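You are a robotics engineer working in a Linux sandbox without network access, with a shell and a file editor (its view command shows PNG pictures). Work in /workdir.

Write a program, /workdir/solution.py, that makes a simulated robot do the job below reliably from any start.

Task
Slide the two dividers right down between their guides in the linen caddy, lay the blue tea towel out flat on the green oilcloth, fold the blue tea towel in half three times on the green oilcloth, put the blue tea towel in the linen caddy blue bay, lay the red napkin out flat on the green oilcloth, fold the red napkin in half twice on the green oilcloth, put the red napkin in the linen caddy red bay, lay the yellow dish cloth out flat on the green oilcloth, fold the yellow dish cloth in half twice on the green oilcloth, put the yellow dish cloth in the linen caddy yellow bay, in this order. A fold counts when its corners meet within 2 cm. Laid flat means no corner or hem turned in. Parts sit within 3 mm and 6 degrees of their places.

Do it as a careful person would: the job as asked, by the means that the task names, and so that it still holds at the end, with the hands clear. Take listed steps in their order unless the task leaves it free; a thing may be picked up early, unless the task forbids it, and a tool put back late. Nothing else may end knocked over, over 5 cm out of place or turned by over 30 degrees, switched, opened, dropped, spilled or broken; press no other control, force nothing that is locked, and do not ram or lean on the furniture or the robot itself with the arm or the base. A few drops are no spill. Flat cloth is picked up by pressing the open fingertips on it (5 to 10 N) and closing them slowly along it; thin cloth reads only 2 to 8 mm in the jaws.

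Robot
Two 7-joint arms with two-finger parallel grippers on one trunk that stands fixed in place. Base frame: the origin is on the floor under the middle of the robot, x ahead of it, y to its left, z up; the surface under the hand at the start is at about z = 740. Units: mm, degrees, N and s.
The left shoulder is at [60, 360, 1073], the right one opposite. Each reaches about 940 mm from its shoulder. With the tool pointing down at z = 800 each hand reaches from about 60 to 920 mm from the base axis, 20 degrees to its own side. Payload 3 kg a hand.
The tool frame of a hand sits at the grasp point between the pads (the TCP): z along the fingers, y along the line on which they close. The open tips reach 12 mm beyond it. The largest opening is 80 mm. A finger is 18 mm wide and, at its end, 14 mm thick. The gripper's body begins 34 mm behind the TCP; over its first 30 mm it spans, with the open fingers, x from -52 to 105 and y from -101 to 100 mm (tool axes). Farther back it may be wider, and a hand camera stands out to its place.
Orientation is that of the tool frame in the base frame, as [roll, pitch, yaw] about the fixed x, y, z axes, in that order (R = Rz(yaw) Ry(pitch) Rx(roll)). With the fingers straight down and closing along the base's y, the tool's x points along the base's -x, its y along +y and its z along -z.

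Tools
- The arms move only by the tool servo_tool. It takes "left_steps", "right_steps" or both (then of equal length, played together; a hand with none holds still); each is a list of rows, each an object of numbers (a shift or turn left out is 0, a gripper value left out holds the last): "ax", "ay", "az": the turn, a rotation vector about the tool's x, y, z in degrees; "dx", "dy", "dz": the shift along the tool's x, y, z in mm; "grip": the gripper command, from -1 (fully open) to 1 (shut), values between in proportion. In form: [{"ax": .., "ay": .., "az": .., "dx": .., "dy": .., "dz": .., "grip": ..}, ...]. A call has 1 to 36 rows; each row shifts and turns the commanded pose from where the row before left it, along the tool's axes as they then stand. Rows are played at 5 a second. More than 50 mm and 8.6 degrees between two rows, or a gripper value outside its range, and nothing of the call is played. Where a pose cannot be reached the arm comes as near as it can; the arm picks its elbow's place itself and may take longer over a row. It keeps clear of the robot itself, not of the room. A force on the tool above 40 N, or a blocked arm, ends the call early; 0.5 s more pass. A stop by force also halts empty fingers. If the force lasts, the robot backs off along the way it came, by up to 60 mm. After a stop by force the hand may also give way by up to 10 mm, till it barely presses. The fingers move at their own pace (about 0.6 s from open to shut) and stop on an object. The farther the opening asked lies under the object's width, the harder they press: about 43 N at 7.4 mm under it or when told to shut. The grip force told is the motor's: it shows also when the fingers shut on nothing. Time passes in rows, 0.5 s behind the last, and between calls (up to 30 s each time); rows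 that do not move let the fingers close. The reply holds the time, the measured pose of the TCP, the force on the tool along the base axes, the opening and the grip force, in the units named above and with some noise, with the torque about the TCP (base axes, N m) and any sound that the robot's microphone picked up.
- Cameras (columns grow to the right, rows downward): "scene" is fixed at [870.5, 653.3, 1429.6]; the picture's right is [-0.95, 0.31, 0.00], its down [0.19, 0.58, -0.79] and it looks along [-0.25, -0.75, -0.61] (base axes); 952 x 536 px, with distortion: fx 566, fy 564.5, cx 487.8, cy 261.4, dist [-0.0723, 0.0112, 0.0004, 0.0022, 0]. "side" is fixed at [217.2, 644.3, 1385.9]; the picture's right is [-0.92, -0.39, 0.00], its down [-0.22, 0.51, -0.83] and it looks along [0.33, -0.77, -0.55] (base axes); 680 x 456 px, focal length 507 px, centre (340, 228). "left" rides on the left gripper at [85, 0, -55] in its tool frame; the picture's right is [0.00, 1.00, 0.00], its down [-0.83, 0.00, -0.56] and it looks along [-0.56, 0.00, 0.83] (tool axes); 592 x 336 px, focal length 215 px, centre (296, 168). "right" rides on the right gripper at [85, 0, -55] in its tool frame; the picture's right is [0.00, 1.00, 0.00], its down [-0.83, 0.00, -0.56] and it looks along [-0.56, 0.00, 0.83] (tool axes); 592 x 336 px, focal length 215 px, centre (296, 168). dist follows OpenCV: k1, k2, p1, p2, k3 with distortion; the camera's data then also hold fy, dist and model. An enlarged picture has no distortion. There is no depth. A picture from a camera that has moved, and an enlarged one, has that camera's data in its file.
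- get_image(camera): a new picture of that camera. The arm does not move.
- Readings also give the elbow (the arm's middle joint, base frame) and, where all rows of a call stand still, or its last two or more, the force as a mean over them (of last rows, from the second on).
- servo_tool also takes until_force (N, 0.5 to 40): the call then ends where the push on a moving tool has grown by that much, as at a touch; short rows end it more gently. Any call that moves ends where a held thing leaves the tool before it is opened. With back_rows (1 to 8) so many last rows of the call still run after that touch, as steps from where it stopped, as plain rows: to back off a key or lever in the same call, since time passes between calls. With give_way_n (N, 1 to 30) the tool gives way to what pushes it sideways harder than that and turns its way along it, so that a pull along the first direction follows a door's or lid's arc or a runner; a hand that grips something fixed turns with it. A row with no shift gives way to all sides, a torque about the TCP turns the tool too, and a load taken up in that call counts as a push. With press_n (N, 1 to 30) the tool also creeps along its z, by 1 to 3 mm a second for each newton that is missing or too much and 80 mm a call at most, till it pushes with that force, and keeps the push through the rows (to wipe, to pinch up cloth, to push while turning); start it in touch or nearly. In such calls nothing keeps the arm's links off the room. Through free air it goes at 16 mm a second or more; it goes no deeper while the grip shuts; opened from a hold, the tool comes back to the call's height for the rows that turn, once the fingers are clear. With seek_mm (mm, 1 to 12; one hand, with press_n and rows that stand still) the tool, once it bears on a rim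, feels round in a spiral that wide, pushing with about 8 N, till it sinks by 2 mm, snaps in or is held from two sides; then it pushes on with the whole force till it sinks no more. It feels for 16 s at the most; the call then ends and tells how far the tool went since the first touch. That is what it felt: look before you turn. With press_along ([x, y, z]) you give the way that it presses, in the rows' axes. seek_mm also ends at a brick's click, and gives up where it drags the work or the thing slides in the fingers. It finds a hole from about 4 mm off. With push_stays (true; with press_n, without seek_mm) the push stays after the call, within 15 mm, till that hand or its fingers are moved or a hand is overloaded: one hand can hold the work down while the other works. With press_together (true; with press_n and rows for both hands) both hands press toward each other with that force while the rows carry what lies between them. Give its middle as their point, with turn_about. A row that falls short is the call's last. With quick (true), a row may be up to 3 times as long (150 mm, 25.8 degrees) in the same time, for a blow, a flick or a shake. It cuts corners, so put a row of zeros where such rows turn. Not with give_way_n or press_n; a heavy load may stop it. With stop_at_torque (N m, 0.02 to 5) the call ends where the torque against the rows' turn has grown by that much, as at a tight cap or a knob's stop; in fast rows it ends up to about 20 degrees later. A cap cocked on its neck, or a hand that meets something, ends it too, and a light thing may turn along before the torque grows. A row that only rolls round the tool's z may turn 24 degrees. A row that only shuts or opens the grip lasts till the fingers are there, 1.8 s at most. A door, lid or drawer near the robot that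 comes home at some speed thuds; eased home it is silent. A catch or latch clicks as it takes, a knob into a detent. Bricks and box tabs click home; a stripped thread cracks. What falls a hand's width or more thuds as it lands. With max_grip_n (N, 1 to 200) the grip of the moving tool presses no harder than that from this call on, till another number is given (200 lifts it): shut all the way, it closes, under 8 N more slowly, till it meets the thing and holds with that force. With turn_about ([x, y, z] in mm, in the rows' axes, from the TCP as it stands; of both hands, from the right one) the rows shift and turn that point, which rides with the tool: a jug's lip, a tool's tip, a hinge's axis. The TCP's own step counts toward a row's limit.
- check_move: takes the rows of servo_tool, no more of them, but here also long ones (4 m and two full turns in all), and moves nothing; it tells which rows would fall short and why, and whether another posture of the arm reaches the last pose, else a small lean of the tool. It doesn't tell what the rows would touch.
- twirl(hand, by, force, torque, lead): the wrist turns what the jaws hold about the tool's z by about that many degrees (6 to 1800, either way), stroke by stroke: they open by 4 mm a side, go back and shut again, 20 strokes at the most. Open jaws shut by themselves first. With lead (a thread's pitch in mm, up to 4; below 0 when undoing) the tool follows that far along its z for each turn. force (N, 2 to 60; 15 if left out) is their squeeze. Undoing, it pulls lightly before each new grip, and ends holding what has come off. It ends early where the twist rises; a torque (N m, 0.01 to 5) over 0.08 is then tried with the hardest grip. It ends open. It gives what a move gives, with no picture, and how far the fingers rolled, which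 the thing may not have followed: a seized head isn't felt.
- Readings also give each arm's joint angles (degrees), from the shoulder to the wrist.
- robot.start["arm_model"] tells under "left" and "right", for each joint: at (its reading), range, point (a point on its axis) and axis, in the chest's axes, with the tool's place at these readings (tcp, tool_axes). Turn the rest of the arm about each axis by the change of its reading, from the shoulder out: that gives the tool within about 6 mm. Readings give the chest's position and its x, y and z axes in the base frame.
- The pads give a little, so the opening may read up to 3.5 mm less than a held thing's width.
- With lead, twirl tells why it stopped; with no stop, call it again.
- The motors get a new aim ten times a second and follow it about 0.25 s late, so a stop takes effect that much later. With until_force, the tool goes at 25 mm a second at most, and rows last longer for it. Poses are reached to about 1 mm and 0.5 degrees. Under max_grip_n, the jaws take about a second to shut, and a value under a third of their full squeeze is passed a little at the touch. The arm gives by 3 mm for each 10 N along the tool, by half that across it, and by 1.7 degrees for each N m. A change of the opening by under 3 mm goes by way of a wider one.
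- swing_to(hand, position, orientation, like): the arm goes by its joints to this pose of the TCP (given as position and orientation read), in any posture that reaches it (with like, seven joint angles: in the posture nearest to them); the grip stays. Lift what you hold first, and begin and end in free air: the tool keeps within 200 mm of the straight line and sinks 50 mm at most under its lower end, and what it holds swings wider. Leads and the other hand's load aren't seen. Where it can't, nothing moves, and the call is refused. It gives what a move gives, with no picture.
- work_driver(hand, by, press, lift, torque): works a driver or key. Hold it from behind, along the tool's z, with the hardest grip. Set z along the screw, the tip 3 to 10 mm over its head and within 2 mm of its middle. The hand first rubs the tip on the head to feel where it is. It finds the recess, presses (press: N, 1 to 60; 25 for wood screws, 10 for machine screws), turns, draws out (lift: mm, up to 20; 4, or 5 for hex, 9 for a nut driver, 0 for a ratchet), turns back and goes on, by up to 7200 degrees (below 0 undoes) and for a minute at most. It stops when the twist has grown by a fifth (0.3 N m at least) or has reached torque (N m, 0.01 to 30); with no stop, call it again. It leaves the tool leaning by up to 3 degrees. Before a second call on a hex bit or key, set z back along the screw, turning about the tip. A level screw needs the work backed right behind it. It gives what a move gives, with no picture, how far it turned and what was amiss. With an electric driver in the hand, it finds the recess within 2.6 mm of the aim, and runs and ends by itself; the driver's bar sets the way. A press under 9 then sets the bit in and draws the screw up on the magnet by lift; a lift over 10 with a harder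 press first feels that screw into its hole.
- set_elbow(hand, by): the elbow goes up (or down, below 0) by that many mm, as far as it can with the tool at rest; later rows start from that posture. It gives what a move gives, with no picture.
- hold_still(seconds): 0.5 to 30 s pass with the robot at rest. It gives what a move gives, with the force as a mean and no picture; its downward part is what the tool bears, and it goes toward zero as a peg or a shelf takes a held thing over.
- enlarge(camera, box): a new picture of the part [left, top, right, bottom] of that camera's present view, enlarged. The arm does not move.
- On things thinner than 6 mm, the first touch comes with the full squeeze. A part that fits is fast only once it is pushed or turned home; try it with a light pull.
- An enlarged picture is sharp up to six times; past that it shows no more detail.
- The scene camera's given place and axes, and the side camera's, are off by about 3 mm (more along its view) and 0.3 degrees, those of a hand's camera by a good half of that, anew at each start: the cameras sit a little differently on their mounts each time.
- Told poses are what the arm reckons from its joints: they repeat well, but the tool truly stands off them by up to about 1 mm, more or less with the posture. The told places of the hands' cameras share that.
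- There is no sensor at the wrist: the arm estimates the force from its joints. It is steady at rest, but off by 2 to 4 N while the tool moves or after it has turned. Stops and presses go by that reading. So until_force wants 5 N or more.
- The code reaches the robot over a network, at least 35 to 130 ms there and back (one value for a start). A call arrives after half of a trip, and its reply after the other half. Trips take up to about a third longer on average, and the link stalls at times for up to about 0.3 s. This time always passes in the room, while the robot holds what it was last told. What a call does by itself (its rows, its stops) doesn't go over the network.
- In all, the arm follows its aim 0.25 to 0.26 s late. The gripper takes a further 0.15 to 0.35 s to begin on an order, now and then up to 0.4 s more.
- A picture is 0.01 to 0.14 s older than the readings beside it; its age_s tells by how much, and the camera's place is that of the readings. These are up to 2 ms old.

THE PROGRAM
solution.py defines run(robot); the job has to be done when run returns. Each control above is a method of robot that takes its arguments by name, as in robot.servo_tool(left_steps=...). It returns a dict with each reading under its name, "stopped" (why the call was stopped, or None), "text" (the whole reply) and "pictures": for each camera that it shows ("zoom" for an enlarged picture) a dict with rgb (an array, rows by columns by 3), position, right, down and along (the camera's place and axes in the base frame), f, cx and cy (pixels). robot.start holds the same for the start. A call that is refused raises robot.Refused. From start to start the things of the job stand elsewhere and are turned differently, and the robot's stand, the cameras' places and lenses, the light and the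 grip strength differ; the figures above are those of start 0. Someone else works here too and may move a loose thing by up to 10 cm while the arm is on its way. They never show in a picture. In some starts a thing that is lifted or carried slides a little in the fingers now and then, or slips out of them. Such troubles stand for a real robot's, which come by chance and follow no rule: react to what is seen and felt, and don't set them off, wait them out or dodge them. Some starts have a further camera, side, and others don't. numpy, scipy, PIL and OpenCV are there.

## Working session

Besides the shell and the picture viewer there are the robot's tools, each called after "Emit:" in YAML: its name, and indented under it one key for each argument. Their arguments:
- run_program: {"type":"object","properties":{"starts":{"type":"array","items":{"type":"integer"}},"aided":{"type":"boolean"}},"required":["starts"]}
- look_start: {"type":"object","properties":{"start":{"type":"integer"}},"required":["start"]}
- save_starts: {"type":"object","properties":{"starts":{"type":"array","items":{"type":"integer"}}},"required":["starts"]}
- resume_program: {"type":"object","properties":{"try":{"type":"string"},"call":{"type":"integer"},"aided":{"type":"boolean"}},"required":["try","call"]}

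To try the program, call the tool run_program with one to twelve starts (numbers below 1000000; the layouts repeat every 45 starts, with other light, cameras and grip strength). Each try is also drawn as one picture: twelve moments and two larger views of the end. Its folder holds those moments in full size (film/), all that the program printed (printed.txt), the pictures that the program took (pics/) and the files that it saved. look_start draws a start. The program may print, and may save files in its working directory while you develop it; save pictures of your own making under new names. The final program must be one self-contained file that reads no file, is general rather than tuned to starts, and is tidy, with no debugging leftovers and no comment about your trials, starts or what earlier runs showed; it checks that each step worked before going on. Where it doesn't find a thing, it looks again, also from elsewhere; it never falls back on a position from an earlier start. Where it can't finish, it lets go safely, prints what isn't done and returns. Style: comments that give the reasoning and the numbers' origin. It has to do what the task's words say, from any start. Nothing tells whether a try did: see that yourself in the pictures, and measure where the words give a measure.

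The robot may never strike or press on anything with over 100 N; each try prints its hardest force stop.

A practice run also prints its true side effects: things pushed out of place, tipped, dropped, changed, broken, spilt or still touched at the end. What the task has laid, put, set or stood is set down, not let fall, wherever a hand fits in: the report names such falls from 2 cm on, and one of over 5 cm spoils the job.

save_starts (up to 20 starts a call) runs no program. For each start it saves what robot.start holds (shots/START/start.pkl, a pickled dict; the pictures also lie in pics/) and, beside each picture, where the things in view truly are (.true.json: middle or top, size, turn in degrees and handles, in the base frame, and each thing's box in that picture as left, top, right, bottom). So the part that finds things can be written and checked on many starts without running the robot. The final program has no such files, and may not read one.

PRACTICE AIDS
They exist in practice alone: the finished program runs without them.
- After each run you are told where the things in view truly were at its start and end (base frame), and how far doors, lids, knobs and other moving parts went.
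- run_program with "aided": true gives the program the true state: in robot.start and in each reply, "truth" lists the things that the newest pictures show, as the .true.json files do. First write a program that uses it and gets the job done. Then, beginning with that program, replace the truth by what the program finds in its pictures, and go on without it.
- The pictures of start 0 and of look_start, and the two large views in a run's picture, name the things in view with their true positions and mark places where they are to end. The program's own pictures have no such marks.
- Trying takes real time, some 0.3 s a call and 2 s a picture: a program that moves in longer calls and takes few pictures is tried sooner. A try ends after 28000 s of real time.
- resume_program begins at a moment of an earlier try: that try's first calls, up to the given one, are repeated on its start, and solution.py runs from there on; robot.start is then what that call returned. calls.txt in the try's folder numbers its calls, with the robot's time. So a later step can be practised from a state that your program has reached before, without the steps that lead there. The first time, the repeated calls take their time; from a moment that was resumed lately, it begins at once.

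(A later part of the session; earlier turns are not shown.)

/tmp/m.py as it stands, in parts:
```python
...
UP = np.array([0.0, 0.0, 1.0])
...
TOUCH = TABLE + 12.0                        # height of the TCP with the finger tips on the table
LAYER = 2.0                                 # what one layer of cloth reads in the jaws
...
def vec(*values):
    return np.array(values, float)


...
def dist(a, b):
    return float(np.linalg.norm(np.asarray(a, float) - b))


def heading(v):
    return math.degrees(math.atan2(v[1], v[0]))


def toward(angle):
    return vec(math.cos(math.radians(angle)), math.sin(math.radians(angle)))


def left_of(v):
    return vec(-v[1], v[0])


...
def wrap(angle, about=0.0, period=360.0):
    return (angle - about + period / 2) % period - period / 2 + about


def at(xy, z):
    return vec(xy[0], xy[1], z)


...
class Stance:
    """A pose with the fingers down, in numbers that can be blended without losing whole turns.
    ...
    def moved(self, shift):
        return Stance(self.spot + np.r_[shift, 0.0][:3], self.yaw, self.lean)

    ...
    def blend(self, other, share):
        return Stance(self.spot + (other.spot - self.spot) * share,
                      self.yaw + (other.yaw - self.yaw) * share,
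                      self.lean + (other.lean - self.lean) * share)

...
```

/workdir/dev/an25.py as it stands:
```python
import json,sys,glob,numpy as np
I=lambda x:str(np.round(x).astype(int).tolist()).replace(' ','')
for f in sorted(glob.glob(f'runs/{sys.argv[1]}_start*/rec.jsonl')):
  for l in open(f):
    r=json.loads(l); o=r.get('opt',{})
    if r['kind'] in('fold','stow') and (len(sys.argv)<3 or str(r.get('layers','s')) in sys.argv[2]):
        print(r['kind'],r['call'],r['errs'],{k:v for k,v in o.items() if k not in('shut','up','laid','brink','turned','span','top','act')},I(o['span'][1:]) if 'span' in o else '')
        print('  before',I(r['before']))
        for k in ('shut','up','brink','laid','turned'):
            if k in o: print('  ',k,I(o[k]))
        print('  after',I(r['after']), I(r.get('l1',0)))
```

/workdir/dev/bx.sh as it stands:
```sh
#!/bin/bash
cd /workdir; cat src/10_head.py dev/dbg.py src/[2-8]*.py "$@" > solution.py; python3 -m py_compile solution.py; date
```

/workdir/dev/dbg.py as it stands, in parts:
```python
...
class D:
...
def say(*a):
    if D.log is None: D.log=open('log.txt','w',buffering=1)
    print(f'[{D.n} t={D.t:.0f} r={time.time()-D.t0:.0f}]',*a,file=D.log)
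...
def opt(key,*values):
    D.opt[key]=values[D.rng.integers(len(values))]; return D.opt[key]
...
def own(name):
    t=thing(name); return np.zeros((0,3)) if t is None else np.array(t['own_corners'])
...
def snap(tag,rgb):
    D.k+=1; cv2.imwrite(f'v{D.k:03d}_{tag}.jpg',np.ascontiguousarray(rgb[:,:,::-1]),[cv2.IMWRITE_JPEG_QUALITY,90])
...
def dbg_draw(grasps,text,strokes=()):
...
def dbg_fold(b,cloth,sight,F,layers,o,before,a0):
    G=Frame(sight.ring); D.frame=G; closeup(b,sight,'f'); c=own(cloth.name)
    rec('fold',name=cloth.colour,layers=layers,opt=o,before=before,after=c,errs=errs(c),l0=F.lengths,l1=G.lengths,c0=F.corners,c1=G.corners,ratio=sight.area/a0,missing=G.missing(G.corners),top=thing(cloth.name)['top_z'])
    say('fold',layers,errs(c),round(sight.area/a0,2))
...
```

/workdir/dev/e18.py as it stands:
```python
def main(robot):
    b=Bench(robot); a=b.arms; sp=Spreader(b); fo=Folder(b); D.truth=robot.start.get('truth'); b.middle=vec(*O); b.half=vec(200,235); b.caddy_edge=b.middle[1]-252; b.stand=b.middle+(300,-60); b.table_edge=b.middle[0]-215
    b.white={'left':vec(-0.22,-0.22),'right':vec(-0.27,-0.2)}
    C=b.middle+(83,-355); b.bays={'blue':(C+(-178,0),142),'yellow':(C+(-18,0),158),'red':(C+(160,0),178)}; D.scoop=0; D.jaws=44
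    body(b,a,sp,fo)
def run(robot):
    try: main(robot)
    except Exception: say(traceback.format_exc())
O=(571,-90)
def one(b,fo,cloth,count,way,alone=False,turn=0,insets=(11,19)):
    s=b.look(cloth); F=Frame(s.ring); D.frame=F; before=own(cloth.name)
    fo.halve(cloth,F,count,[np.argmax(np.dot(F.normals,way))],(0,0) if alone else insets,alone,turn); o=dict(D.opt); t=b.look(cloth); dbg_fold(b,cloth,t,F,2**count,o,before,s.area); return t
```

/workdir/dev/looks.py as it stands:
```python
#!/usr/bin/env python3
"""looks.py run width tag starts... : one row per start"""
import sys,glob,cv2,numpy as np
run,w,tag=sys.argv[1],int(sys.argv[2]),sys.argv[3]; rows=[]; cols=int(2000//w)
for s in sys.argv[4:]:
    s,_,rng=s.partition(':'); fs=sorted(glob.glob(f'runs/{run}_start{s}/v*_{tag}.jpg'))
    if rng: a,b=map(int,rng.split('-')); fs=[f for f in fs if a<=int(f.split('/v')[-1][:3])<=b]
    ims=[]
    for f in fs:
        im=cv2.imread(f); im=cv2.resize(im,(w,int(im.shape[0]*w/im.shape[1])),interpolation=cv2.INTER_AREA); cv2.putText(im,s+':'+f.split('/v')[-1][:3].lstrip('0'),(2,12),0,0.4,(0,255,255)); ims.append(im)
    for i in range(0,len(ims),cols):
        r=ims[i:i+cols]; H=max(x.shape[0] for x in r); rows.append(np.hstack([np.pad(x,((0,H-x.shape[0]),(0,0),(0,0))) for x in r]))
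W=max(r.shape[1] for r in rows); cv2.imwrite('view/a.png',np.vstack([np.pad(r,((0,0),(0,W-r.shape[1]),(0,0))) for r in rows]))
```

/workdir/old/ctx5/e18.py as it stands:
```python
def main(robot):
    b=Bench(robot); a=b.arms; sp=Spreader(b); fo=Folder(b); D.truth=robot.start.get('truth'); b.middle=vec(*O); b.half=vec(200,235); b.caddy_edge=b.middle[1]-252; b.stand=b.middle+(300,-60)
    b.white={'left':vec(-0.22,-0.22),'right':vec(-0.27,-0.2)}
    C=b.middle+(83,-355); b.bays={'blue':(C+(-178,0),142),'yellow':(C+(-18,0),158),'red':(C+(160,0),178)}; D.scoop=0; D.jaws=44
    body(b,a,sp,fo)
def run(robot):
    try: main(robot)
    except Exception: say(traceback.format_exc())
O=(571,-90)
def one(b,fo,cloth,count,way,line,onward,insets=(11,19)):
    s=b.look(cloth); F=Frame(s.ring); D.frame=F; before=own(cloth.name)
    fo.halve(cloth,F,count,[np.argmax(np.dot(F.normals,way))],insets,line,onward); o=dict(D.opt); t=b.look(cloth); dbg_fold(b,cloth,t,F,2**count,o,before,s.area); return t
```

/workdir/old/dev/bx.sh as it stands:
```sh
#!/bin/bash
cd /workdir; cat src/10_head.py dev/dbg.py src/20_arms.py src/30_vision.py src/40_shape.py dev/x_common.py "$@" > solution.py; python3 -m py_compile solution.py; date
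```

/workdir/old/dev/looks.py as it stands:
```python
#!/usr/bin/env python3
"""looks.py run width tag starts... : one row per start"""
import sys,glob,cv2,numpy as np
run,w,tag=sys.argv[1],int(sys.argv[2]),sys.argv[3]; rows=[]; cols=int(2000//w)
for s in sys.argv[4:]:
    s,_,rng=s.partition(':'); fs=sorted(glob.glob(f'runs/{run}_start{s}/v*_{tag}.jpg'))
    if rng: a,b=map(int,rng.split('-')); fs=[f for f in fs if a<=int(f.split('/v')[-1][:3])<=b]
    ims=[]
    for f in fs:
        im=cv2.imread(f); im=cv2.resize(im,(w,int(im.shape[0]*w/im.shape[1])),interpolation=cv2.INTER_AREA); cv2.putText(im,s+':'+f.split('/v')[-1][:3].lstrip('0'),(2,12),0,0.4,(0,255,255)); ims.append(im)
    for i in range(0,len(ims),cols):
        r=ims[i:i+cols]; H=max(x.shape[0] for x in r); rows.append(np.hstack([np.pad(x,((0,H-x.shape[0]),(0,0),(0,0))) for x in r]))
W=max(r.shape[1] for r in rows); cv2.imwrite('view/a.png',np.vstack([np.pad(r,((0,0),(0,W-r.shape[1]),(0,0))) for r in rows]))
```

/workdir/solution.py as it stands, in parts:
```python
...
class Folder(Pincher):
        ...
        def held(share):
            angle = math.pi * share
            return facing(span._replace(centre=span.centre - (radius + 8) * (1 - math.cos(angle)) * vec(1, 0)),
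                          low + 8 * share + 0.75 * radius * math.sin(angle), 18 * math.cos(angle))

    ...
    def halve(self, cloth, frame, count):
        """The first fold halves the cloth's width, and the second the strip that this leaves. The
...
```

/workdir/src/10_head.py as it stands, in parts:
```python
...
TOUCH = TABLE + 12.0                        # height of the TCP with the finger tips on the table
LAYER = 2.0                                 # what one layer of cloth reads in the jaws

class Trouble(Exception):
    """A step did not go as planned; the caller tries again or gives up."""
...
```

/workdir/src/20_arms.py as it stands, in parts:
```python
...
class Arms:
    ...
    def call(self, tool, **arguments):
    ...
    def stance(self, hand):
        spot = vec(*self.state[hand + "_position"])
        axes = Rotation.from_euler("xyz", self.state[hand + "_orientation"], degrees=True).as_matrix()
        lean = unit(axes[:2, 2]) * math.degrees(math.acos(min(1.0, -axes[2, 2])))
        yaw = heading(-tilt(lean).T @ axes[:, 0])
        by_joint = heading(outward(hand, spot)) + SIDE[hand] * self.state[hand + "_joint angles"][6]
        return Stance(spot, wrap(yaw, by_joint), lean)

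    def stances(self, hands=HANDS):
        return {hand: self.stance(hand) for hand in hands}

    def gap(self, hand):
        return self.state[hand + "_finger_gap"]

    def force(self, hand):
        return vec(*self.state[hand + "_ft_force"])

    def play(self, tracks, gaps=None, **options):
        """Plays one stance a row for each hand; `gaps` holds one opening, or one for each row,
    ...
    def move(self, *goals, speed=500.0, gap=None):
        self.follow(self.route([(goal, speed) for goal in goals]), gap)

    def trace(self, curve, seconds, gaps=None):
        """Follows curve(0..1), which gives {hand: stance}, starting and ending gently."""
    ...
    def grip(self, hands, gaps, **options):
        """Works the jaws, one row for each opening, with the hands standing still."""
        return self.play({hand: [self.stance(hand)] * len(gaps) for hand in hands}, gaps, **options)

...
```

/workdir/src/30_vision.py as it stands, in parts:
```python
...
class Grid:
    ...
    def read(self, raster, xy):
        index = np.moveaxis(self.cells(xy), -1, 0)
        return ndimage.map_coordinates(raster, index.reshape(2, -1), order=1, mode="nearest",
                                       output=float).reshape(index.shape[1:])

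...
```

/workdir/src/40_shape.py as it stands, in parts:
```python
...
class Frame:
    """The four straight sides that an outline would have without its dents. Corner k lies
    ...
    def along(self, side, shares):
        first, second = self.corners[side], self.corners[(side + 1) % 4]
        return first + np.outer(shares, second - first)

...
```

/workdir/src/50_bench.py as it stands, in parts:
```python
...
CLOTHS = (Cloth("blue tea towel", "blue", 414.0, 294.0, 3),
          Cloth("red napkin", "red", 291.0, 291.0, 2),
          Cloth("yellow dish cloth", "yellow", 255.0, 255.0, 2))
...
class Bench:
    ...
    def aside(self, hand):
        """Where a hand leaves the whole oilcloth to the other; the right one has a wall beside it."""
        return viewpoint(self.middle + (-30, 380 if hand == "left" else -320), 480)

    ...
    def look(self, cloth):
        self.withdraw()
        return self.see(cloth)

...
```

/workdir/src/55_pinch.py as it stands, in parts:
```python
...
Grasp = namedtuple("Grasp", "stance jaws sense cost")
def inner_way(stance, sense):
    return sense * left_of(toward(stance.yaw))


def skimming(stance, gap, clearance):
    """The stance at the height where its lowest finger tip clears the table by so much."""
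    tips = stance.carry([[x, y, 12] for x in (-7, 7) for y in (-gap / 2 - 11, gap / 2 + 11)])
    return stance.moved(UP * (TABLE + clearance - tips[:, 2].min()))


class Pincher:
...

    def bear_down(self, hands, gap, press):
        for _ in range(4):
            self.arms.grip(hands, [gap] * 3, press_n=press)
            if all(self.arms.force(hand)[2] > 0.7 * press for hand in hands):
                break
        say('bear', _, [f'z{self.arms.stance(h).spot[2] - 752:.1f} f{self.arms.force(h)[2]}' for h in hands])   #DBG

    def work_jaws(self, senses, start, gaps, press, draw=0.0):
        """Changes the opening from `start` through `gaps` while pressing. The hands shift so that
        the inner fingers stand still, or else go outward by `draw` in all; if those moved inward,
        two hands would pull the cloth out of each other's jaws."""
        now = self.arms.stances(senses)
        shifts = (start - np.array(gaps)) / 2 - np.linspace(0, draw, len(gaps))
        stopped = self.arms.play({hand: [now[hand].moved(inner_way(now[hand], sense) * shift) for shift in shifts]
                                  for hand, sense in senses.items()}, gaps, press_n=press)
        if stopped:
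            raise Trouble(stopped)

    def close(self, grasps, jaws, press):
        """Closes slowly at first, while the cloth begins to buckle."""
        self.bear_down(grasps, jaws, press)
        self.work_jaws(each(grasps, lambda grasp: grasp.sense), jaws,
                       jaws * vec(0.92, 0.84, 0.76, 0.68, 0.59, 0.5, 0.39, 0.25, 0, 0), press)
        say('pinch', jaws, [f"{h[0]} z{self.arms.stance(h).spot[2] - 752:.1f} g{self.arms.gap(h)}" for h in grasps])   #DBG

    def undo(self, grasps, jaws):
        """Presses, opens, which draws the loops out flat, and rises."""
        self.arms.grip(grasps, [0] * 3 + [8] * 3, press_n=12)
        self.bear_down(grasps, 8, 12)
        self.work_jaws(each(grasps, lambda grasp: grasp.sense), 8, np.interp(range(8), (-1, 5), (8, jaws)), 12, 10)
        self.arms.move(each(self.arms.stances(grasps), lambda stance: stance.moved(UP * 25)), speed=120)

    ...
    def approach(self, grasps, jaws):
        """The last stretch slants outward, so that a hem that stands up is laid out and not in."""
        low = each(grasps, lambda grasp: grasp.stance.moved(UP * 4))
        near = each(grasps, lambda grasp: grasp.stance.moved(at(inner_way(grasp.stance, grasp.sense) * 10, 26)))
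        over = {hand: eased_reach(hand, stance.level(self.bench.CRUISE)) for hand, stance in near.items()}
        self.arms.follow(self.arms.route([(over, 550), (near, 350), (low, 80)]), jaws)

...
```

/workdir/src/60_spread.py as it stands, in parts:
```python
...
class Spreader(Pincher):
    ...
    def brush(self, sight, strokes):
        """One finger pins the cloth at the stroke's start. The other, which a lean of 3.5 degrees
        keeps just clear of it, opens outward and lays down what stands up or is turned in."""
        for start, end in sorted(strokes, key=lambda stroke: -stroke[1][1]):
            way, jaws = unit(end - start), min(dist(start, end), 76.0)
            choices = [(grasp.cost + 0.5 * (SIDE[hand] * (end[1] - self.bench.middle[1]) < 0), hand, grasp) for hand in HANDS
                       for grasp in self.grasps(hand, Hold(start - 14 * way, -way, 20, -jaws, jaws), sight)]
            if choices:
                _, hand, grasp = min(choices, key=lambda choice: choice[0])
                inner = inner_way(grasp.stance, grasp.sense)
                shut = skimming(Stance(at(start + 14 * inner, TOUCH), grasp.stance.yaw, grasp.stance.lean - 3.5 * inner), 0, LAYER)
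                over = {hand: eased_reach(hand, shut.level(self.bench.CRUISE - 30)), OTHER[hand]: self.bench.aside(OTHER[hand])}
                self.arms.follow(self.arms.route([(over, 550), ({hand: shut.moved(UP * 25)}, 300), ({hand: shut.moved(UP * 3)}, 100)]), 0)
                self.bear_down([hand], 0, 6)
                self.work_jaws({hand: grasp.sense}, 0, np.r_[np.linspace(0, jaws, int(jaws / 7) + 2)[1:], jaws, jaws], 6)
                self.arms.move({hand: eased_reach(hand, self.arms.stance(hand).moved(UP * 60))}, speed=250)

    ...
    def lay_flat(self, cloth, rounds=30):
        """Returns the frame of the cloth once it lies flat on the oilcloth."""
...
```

View /workdir/view/a.png

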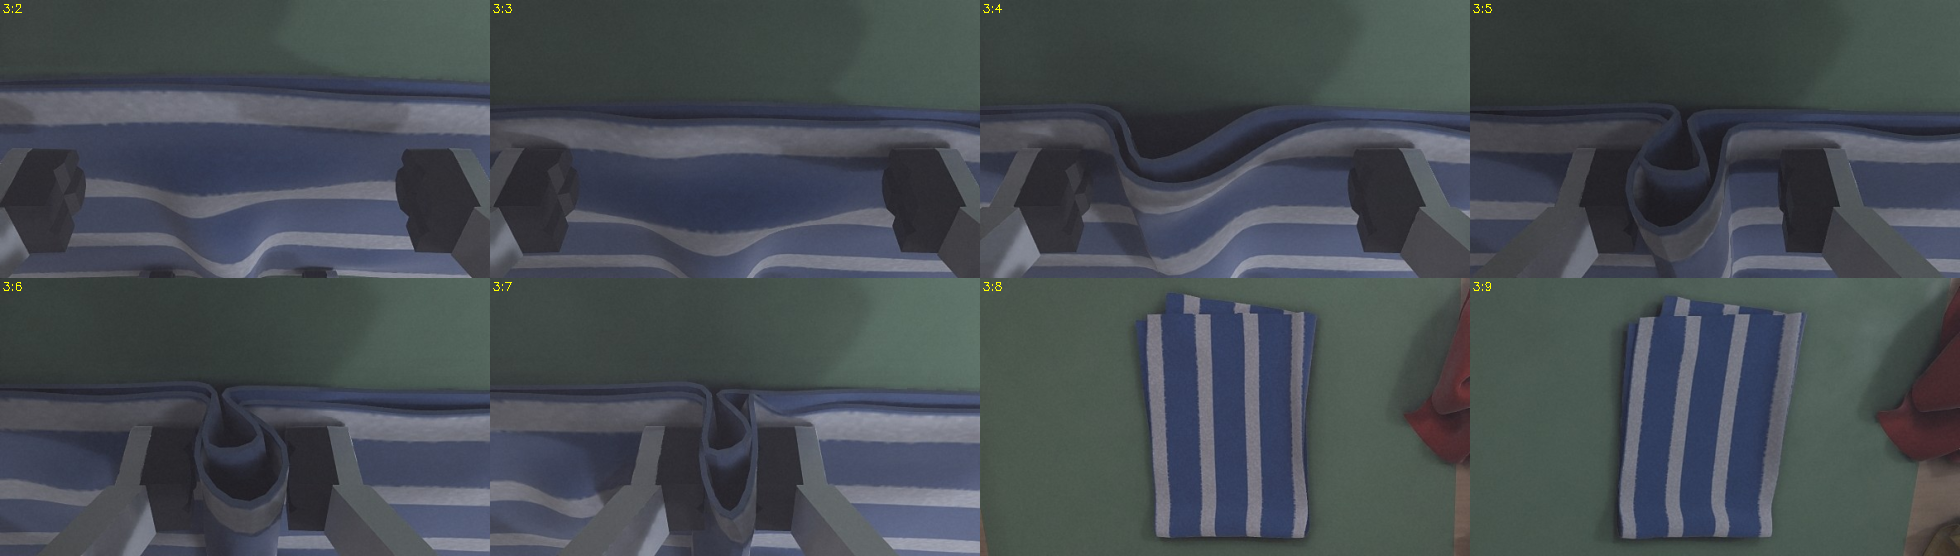

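```bash
cd /workdir; cat > /tmp/x.py <<'E'
def prof(b,h='right'): snap('t',b.arms.call('enlarge',camera=h,box=[146,120,446,290])['pictures']['zoom']['rgb'])
def page(self,cloth,F,side,layers,bite,short):
    a=self.arms; b=self.bench; hand='right'; nm=cloth.name; th=layers*LAYER; jaws=bite+12
    n=F.normals[side]; p=F.along(side,[0.5])[0]; q=F.along((side+2)%4,[0.5])[0]; d=F.normals[(side+2)%4]
    yaw=wrap(heading(n)-90,0,180); sense=np.sign(left_of(toward(yaw))@-n)
    s=skimming(Stance(at(p-n*(bite-jaws/2),TOUCH),yaw,-n*math.degrees(math.atan(0.6*th/(jaws+14)))),jaws,th); g={hand:Grasp(s,jaws,sense,0)}
    dbg_draw(g,'P'); a.move({'left':b.aside('left')}); self.approach(g,jaws)
    self.bear_down(g,jaws,10); prof(b)
    self.work_jaws({hand:sense},jaws,jaws*vec(.92,.84,.76,.68,.59),10); prof(b)
    self.work_jaws({hand:sense},jaws*.59,jaws*vec(.5,.39,.25,0,0),10); prof(b)
    D.opt['gaps']=[a.gap(hand)]; D.opt['shut']=own(nm); held=a.stance(hand)
    end=Stance(at(q-d*short,TOUCH+2*th+3),yaw+wrap(heading(-d)-heading(n))); span=dist(held.xy,end.xy)
    def curve(t):
        return {hand:held.blend(end,(1-math.cos(math.pi*t))/2).moved(UP*0.7*span/2*math.sin(math.pi*t))}
    a.trace(lambda t:curve(t/2),1.6); prof(b); D.opt['up']=own(nm)
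    a.trace(lambda t:curve(.5+t/2),1.8); prof(b); D.opt['laid']=own(nm); D.opt['pad']=end.xy
    a.grip([hand],[14]); prof(b); D.opt['turned']=own(nm)
    a.move({hand:end.moved(d*25)},speed=40); prof(b)
    a.move({hand:end.moved(d*60)},speed=40); prof(b)
    a.move({hand:end.moved(at(d*60,60))},speed=150)
def body(b,a,sp,fo):
    cloth=CLOTHS[0]; s=b.look(cloth); F=Frame(s.ring); D.frame=F; before=own(cloth.name)
    page(fo,cloth,F,1,2,44,34); o=dict(D.opt); t=b.look(cloth); dbg_fold(b,cloth,t,F,2,o,before,s.area)
E
bash dev/bx.sh dev/e18.py /tmp/x.py
```

```text
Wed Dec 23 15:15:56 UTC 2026
```

Emit:
resume_program:
  try: "032_start3"
  call: 49
  aided: true

```text
start 3: the program ran to its end; ended at 100 s after 27 calls; force stops 0; side effects: none; picture: runs/040_start3/film.png
truly, at the start (base frame, mm): divider middle [853.0, -146.0, 769.0], turned 83.0 degrees; divider middle [902.0, -152.0, 769.0], turned 83.0 degrees; blue tea towel middle [644.0, -101.0, 758.0], its own corners [[604.0, -214.0, 742.0], [602.0, -99.0, 741.0], [692.0, -20.0, 741.0], [787.0, -167.0, 742.0]], 27% lying open; green oilcloth top [571.0, -90.0, 740.0], turned 90.0 degrees; linen caddy blue bay top [476.0, -445.0, 746.0], turned 90.0 degrees; red napkin middle [509.0, 199.0, 759.0], its own corners [[517.0, 115.0, 741.0], [598.0, 196.0, 768.0], [541.0, 328.0, 752.0], [432.0, 155.0, 741.0]], 28% lying open; linen caddy red bay top [814.0, -445.0, 746.0], turned 90.0 degrees; yellow dish cloth middle [739.0, 265.0, 754.0], its own corners [[854.0, 272.0, 753.0], [804.0, 287.0, 741.0], [624.0, 312.0, 741.0], [703.0, 159.0, 742.0]], 37% lying open; linen caddy yellow bay top [636.0, -445.0, 746.0], turned 90.0 degrees; linen caddy middle [654.0, -445.0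, 762.0], turned -90.0 degrees; green baguette pizza middle [566.0, 461.0, 761.0], turned 88.0 degrees; serving board middle [566.0, 495.0, 746.0], turned 90.0 degrees; red baguette pizza middle [566.0, 529.0, 761.0], turned 93.0 degrees; divider stand middle [877.0, -149.0, 750.0], turned 83.0 degrees
truly, at the end (base frame, mm): divider middle [852.0, -146.0, 769.0], turned 83.0 degrees; divider middle [902.0, -152.0, 769.0], turned 83.0 degrees; blue tea towel middle [623.0, -233.0, 745.0], its own corners [[593.0, -317.0, 741.0], [628.0, -342.0, 787.0], [628.0, -343.0, 783.0], [595.0, -318.0, 743.0]], 29% lying open; green oilcloth top [571.0, -90.0, 740.0], turned 90.0 degrees; linen caddy blue bay top [476.0, -445.0, 746.0], turned 90.0 degrees; red napkin middle [510.0, 198.0, 756.0], its own corners [[547.0, 93.0, 745.0], [598.0, 197.0, 769.0], [541.0, 328.0, 753.0], [432.0, 155.0, 741.0]], 30% lying open; linen caddy red bay top [814.0, -445.0, 746.0], turned 90.0 degrees; yellow dish cloth middle [739.0, 265.0, 754.0], its own corners [[854.0, 272.0, 753.0], [804.0, 287.0, 741.0], [624.0, 312.0, 741.0], [703.0, 159.0, 742.0]], 37% lying open; linen caddy yellow bay top [636.0, -445.0, 746.0], turned 90.0 degrees; linen caddy middle [654.0, -445.0, 762.0], turned -90.0 degrees
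```

```bash
cd /workdir; cut -c1-200 runs/040_start3/log.txt; python3 dev/an25.py 040; python3 dev/looks.py 040 400 '[tf]' 3
```

```text
[2 t=0 r=1] look 1 0.50 own [[595,-319,741],[390,41,750],[395,37,750],[597,-318,745]] open 0.51 top 750.0
[6 t=84 r=10] bear 1 ['z1.1 f11.2']
[25 t=100 r=66] look 10 0.28 own [[593,-317,741],[628,-342,787],[628,-343,783],[595,-318,743]] open 0.29 top 787.0
[27 t=100 r=67] fold 2 [1, 2, 41, 41, 43, 44] 0.56
fold 27 [1, 2, 41, 41, 43, 44] {'gaps': [7.8], 'pad': [636.6209283585774, -253.7805976434891]} 
  before [[595,-319,741],[390,41,750],[395,37,750],[597,-318,745]]
   shut [[593,-316,741],[409,44,747],[416,28,774],[595,-316,745]]
   up [[593,-316,741],[497,-99,855],[496,-132,873],[595,-316,745]]
   laid [[593,-316,741],[592,-268,781],[583,-281,770],[595,-316,746]]
   turned [[593,-316,741],[591,-275,781],[585,-286,771],[595,-316,746]]
  after [[593,-317,741],[628,-342,787],[628,-343,783],[595,-318,743]] [266,149,198,160]
```

View /workdir/view/a.png

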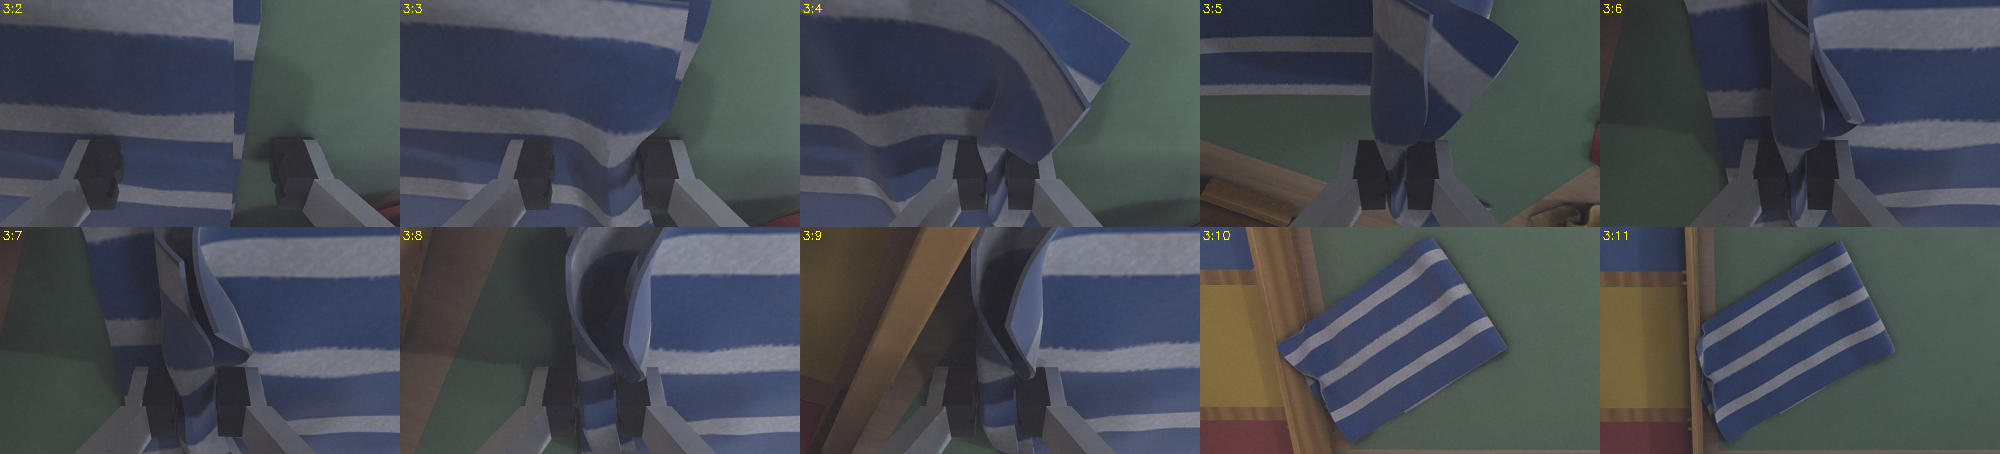

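```bash
cd /workdir; cat > /tmp/p.py <<'E'
def prof(b,h='right'): snap('t',b.arms.call('enlarge',camera=h,box=[116,90,476,295])['pictures']['zoom']['rgb'])
def page(self,cloth,F,side,layers,bite,short):
    a=self.arms; b=self.bench; hand='right'; nm=cloth.name; th=layers*LAYER; jaws=bite+12
    n=F.normals[side]; p=F.along(side,[0.5])[0]; q=F.along((side+2)%4,[0.5])[0]; d=F.normals[(side+2)%4]
    yaw=wrap(heading(n)-90,0,180); sense=np.sign(left_of(toward(yaw))@-n)
    s=skimming(Stance(at(p-n*(bite-jaws/2),TOUCH),yaw,-n*math.degrees(math.atan(0.6*th/(jaws+14)))),jaws,th); g={hand:Grasp(s,jaws,sense,0)}
    dbg_draw(g,'P'); a.move({'left':b.aside('left')}); self.approach(g,jaws)
    scoop(self,g,hand,sense,jaws)
    D.opt['gaps']=[a.gap(hand)]; D.opt['shut']=own(nm); held=a.stance(hand)
    end=Stance(at(q-d*short,TOUCH+2*th+3),yaw+wrap(heading(-d)-heading(n))); span=dist(held.xy,end.xy)
    def curve(t):
        return {hand:held.blend(end,(1-math.cos(math.pi*t))/2).moved(UP*0.7*span/2*math.sin(math.pi*t))}
    a.trace(curve,3.0); prof(b); D.opt['laid']=own(nm); D.opt['pad']=end.xy
    release(self,hand,end,d,sense,th,nm)
def scoop(self,g,hand,sense,jaws):
    b=self.bench
    self.bear_down(g,jaws,10)
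    self.work_jaws({hand:sense},jaws,jaws*vec(.92,.84,.76,.68,.59),10); prof(b)
    self.work_jaws({hand:sense},jaws*.59,jaws*vec(.5,.39,.25,0,0),10); prof(b)
def release(self,hand,end,d,sense,th,nm):
    a=self.arms; b=self.bench
    a.grip([hand],[40]); prof(b); D.opt['turned']=own(nm)
    shut=skimming(Stance(at(end.xy-d*32,TOUCH),end.yaw,3.5*d),0,2*th)
    a.move({hand:end.moved(UP*50)},speed=150); a.move({hand:shut.moved(UP*50)},speed=100,gap=0); a.grip([hand],[0]); a.move({hand:shut.moved(UP*3)},speed=120); prof(b)
    self.bear_down([hand],0,6)
    self.work_jaws({hand:-sense},0,np.linspace(0,40,7)[1:],6); prof(b)
    self.work_jaws({hand:-sense},40,np.r_[np.linspace(40,78,6)[1:],78],6); prof(b)
    a.move({hand:a.stance(hand).moved(UP*60)},speed=150)
E
cat > /tmp/x.py <<'E'
TURNS=(0,)
def body(b,a,sp,fo):
    cloth=CLOTHS[2]; s=b.look(cloth); F=Frame(s.ring); D.frame=F; before=own(cloth.name)
    fo.halve(cloth,F,0); o=dict(D.opt); t=b.look(cloth); dbg_fold(b,cloth,t,F,1,o,before,s.area); say('STRIP')
    s=t; F=Frame(s.ring); D.frame=F; before=own(cloth.name)
    page(fo,cloth,F,1,2,40,32); o=dict(D.opt); t=b.look(cloth); dbg_fold(b,cloth,t,F,2,o,before,s.area)
E
bash dev/bx.sh dev/e18.py /tmp/p.py /tmp/x.py
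```

```text
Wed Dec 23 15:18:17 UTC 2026
```

Emit:
resume_program:
  try: "009_start2"
  call: 65
  aided: true

```text
start 2: the program ran to its end; ended at 175 s after 45 calls; force stops 0; side effects: none; picture: runs/041_start2/film.png
truly, at the start (base frame, mm): divider middle [811.0, -151.0, 769.0], turned 84.0 degrees; divider middle [861.0, -156.0, 769.0], turned 84.0 degrees; blue tea towel middle [615.0, -114.0, 760.0], its own corners [[560.0, -213.0, 744.0], [562.0, -102.0, 741.0], [629.0, -16.0, 744.0], [755.0, -165.0, 744.0]], 24% lying open; green oilcloth top [571.0, -90.0, 740.0], turned 90.0 degrees; linen caddy blue bay top [476.0, -445.0, 746.0], turned 90.0 degrees; red napkin middle [495.0, 218.0, 762.0], its own corners [[505.0, 165.0, 741.0], [589.0, 242.0, 764.0], [503.0, 341.0, 741.0], [396.0, 175.0, 741.0]], 30% lying open; linen caddy red bay top [814.0, -445.0, 746.0], turned 90.0 degrees; yellow dish cloth middle [748.0, 254.0, 756.0], its own corners [[835.0, 309.0, 748.0], [780.0, 308.0, 742.0], [731.0, 193.0, 744.0], [767.0, 137.0, 750.0]], 29% lying open; linen caddy yellow bay top [636.0, -445.0, 746.0], turned 90.0 degrees; linen caddy middle [654.0, -445.0, 762.0], turned -90.0 degrees; green baguette pizza middle [566.0, 461.0, 761.0], turned 88.0 degrees; serving board middle [566.0, 495.0, 746.0], turned 90.0 degrees; red baguette pizza middle [566.0, 529.0, 761.0], turned 93.0 degrees; divider stand middle [836.0, -154.0, 750.0], turned 84.0 degrees
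truly, at the end (base frame, mm): divider middle [811.0, -151.0, 769.0], turned 84.0 degrees; divider middle [861.0, -156.0, 769.0], turned 84.0 degrees; blue tea towel middle [693.0, -432.0, 773.0], its own corners [[665.0, -505.0, 747.0], [632.0, -417.0, 747.0], [706.0, -440.0, 747.0], [760.0, -506.0, 747.0]], 19% lying open; green oilcloth top [571.0, -90.0, 740.0], turned 90.0 degrees; linen caddy blue bay top [476.0, -445.0, 746.0], turned 90.0 degrees; red napkin middle [495.0, 218.0, 762.0], its own corners [[505.0, 165.0, 741.0], [589.0, 242.0, 764.0], [503.0, 341.0, 741.0], [396.0, 175.0, 741.0]], 30% lying open; linen caddy red bay top [814.0, -445.0, 746.0], turned 90.0 degrees; yellow dish cloth middle [553.0, -175.0, 745.0], its own corners [[495.0, -228.0, 743.0], [496.0, -228.0, 741.0], [493.0, -235.0, 756.0], [490.0, -237.0, 743.0]], 27% lying open; linen caddy yellow bay top [636.0, -445.0, 746.0], turned 90.0 degrees; linen caddy middle [654.0, -445.0, 762.0], turned -90.0 degrees; divider stand middle [836.0, -154.0, 750.0], turned 84.0 degrees
```

```bash
cd /workdir; cut -c1-200 runs/041_start2/log.txt; python3 dev/an25.py 041 2; python3 dev/looks.py 041 400 '[tf]' 2
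```

```text
[2 t=0 r=229] look 1 0.98 own [[456,-213,743],[696,-216,756],[696,35,758],[458,33,748]] open 0.95 top 758.0
[6 t=118 r=237] bear 1 ['z2.5 f10.1', 'z1.9 f11.0']
[7 t=128 r=262] pinch 46 ['l z2.6 g2.9', 'r z1.8 g2.9']
[15 t=140 r=299] look 2 0.50 own [[493,-232,746],[494,-233,741],[493,23,741],[492,15,747]] open 0.51 top 752.0
[17 t=140 r=299] fold 1 [1, 8, 247, 248, 255, 256] 0.52
[17 t=140 r=299] STRIP
[20 t=146 r=305] bear 0 ['z1.6 f10.2']
[35 t=166 r=354] bear 1 ['z4.2 f6.7']
[43 t=175 r=372] look 12 0.25 own [[495,-228,743],[496,-228,741],[493,-235,756],[490,-237,743]] open 0.27 top 763.0
[45 t=175 r=373] fold 2 [1, 4, 7, 8, 10, 11] 0.5
fold 45 [1, 4, 7, 8, 10, 11] {'gaps': [6.4], 'pad': [557.1230245136026, -201.7567194380826]} 
  before [[493,-232,746],[494,-233,741],[493,23,741],[492,15,747]]
   shut [[493,-227,746],[494,-228,741],[511,17,741],[507,14,757]]
   laid [[495,-231,746],[496,-232,741],[501,-178,748],[499,-184,767]]
   turned [[494,-231,745],[495,-232,741],[495,-216,777],[491,-231,766]]
  after [[495,-228,743],[496,-228,741],[493,-235,756],[490,-237,743]] [125,129,128,131]
```

View /workdir/view/a.png

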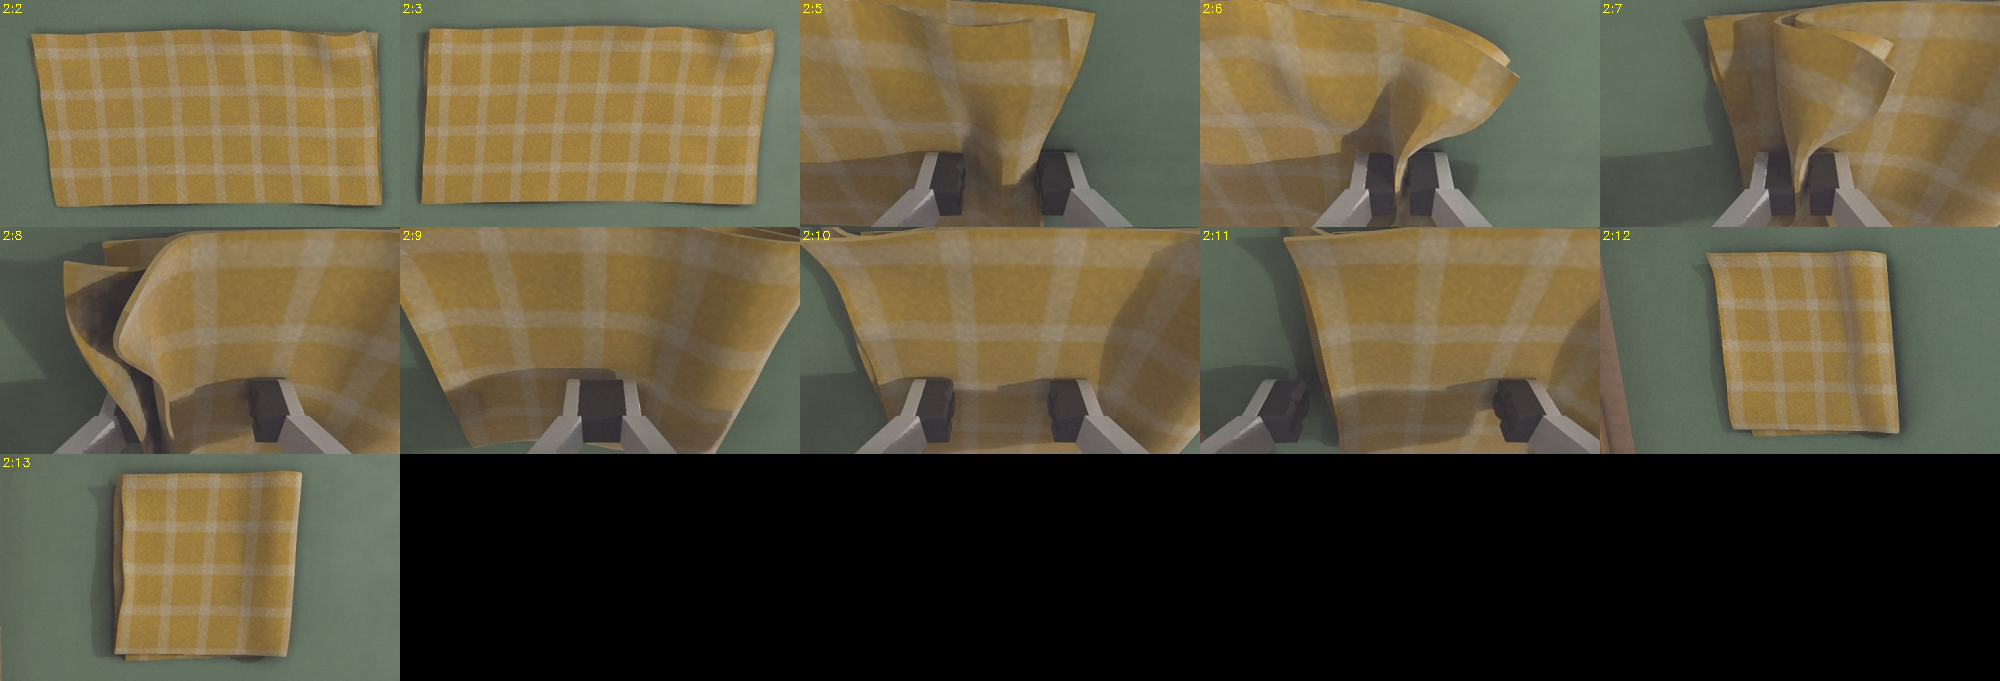

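```bash
cd /workdir; cp -r src old/ctx6
python3 - <<'E'
s=open('src/55_pinch.py').read()
a=s.index("    def bear_down("); b=s.index("    def close(")
s=s[:a]+'''    def bear_down(self, hands, gap, press):
        """Lowers the hands till they push so hard, and leaves their aim there. The tool's own press
        mode trips the force limit when the forearm stands upright, as it does near the robot."""
        for _ in range(8):
            forces = {hand: self.arms.force(hand)[2] for hand in hands}
            lacking = {hand: 0.0 if abs(press - force) < 0.25 * press else press - force for hand, force in forces.items()}
            if not any(lacking.values()):
                break
            # Before the touch a step may be longer: it then adds 17 N at the most.
            drops = {hand: 5.0 if forces[hand] < 2.5 else GIVE * lacking[hand] for hand in hands}
            self.arms.play({hand: [self.arms.stance(hand).moved(-UP * drop)] * 2 for hand, drop in drops.items()}, gap)
            say('  step', drops, [f'z{self.arms.stance(h).spot[2] - 752:.1f} f{self.arms.force(h)}' for h in hands])   #DBG
        say('bear', _, [f'z{self.arms.stance(h).spot[2] - 752:.1f} f{self.arms.force(h)[2]}' for h in hands])   #DBG

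    def work_jaws(self, senses, start, gaps, draw=0.0):
        """Changes the opening from `start` through `gaps` while pressing. The hands shift so that
        the inner fingers stand still, or else go outward by `draw` in all; if those moved inward,
        two hands would pull the cloth out of each other's jaws."""
        now = self.arms.stances(senses)
        shifts = (start - np.array(gaps)) / 2 - np.linspace(0, draw, len(gaps))
        stopped = self.arms.play({hand: [now[hand].moved(inner_way(now[hand], sense) * shift) for shift in shifts]
                                  for hand, sense in senses.items()}, gaps)
        say('  jaws', [f'z{self.arms.stance(h).spot[2] - 752:.1f} f{self.arms.force(h)}' for h in senses])   #DBG
        if stopped:
            raise Trouble(stopped)

'''+s[b:]
s=s.replace("0.25, 0, 0), press)","0.25, 0, 0))")
s=s.replace('''        self.arms.grip(grasps, [0] * 3 + [8] * 3, press_n=12)
        self.bear_down(grasps, 8, 12)
''','''        self.bear_down(grasps, 0, 12)
''').replace("8, np.interp(range(8), (-1, 5), (8, jaws)), 12, 10)","3, np.interp(range(9), (-1, 6), (3, jaws)), 10)")
open('src/55_pinch.py','w').write(s)
s=open('src/10_head.py').read()
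s=s.replace("LAYER = 2.0 ","GIVE = 0.3                                  # mm that an arm gives for each newton along the tool\nLAYER = 2.0 ")
open('src/10_head.py','w').write(s)
s=open('src/60_spread.py').read()
s=s.replace("jaws, jaws], 6)","jaws, jaws])")
open('src/60_spread.py','w').write(s)
E
cat > /tmp/x.py <<'E'
O=(471,-90)
def body(b,a,sp,fo):
    b.white={'left':vec(-0.4,-0.3),'right':vec(-0.2,-0.3)}; D.scoop=1
    try: sp.lay_flat(CLOTHS[0],2)
    except Trouble as e: say(e)
E
bash dev/bx.sh dev/e18.py /tmp/x.py
```

```text
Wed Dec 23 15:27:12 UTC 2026
```

Emit:
resume_program:
  try: "034_start9"
  call: 24
  aided: true

```text
start 9: the program ran to its end; ended at 101 s after 42 calls; force stops 6, the hardest at 40 N; side effects: blue towel is still touched; picture: runs/042_start9/film.png
truly, at the start (base frame, mm): divider middle [699.0, -87.0, 769.0], turned 103.0 degrees; divider middle [748.0, -75.0, 769.0], turned 103.0 degrees; blue tea towel middle [489.0, -73.0, 759.0], its own corners [[477.0, -210.0, 745.0], [439.0, -93.0, 741.0], [520.0, 7.0, 741.0], [627.0, -60.0, 743.0]], 29% lying open; green oilcloth top [471.0, -90.0, 740.0], turned 90.0 degrees; linen caddy blue bay top [376.0, -445.0, 746.0], turned 90.0 degrees; red napkin middle [377.0, 263.0, 755.0], its own corners [[400.0, 201.0, 741.0], [472.0, 283.0, 765.0], [408.0, 399.0, 741.0], [295.0, 246.0, 741.0]], 36% lying open; linen caddy red bay top [714.0, -445.0, 746.0], turned 90.0 degrees; yellow dish cloth middle [665.0, 287.0, 755.0], its own corners [[764.0, 316.0, 745.0], [707.0, 323.0, 742.0], [661.0, 270.0, 775.0], [684.0, 182.0, 742.0]], 28% lying open; linen caddy yellow bay top [536.0, -445.0, 746.0], turned 90.0 degrees; linen caddy middle [554.0,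 -445.0, 762.0], turned -90.0 degrees; divider stand middle [724.0, -81.0, 750.0], turned 103.0 degrees; green baguette pizza middle [466.0, 461.0, 761.0], turned 88.0 degrees
truly, at the end (base frame, mm): divider middle [699.0, -87.0, 769.0], turned 103.0 degrees; divider middle [748.0, -75.0, 769.0], turned 103.0 degrees; blue tea towel middle [494.0, -61.0, 744.0], its own corners [[542.0, -290.0, 748.0], [601.0, 116.0, 741.0], [318.0, 119.0, 741.0], [609.0, -54.0, 746.0]], 60% lying open; green oilcloth top [471.0, -90.0, 740.0], turned 90.0 degrees; linen caddy blue bay top [376.0, -445.0, 746.0], turned 90.0 degrees; red napkin middle [377.0, 263.0, 755.0], its own corners [[400.0, 201.0, 741.0], [472.0, 283.0, 765.0], [408.0, 399.0, 741.0], [295.0, 246.0, 741.0]], 36% lying open; linen caddy red bay top [714.0, -445.0, 746.0], turned 90.0 degrees; yellow dish cloth middle [665.0, 287.0, 755.0], its own corners [[764.0, 316.0, 745.0], [707.0, 323.0, 742.0], [661.0, 270.0, 775.0], [684.0, 182.0, 742.0]], 28% lying open; linen caddy yellow bay top [536.0, -445.0, 746.0], turned 90.0 degrees; linen caddy middle [554.0, -445.0, 762.0], turned -90.0 degrees; divider stand middle [724.0, -81.0, 750.0], turned 103.0 degrees; green baguette pizza middle [466.0, 461.0, 761.0], turned 88.0 degrees; serving board middle [466.0, 495.0, 746.0], turned 90.0 degrees; red baguette pizza middle [466.0, 529.0, 761.0], turned 93.0 degrees
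```

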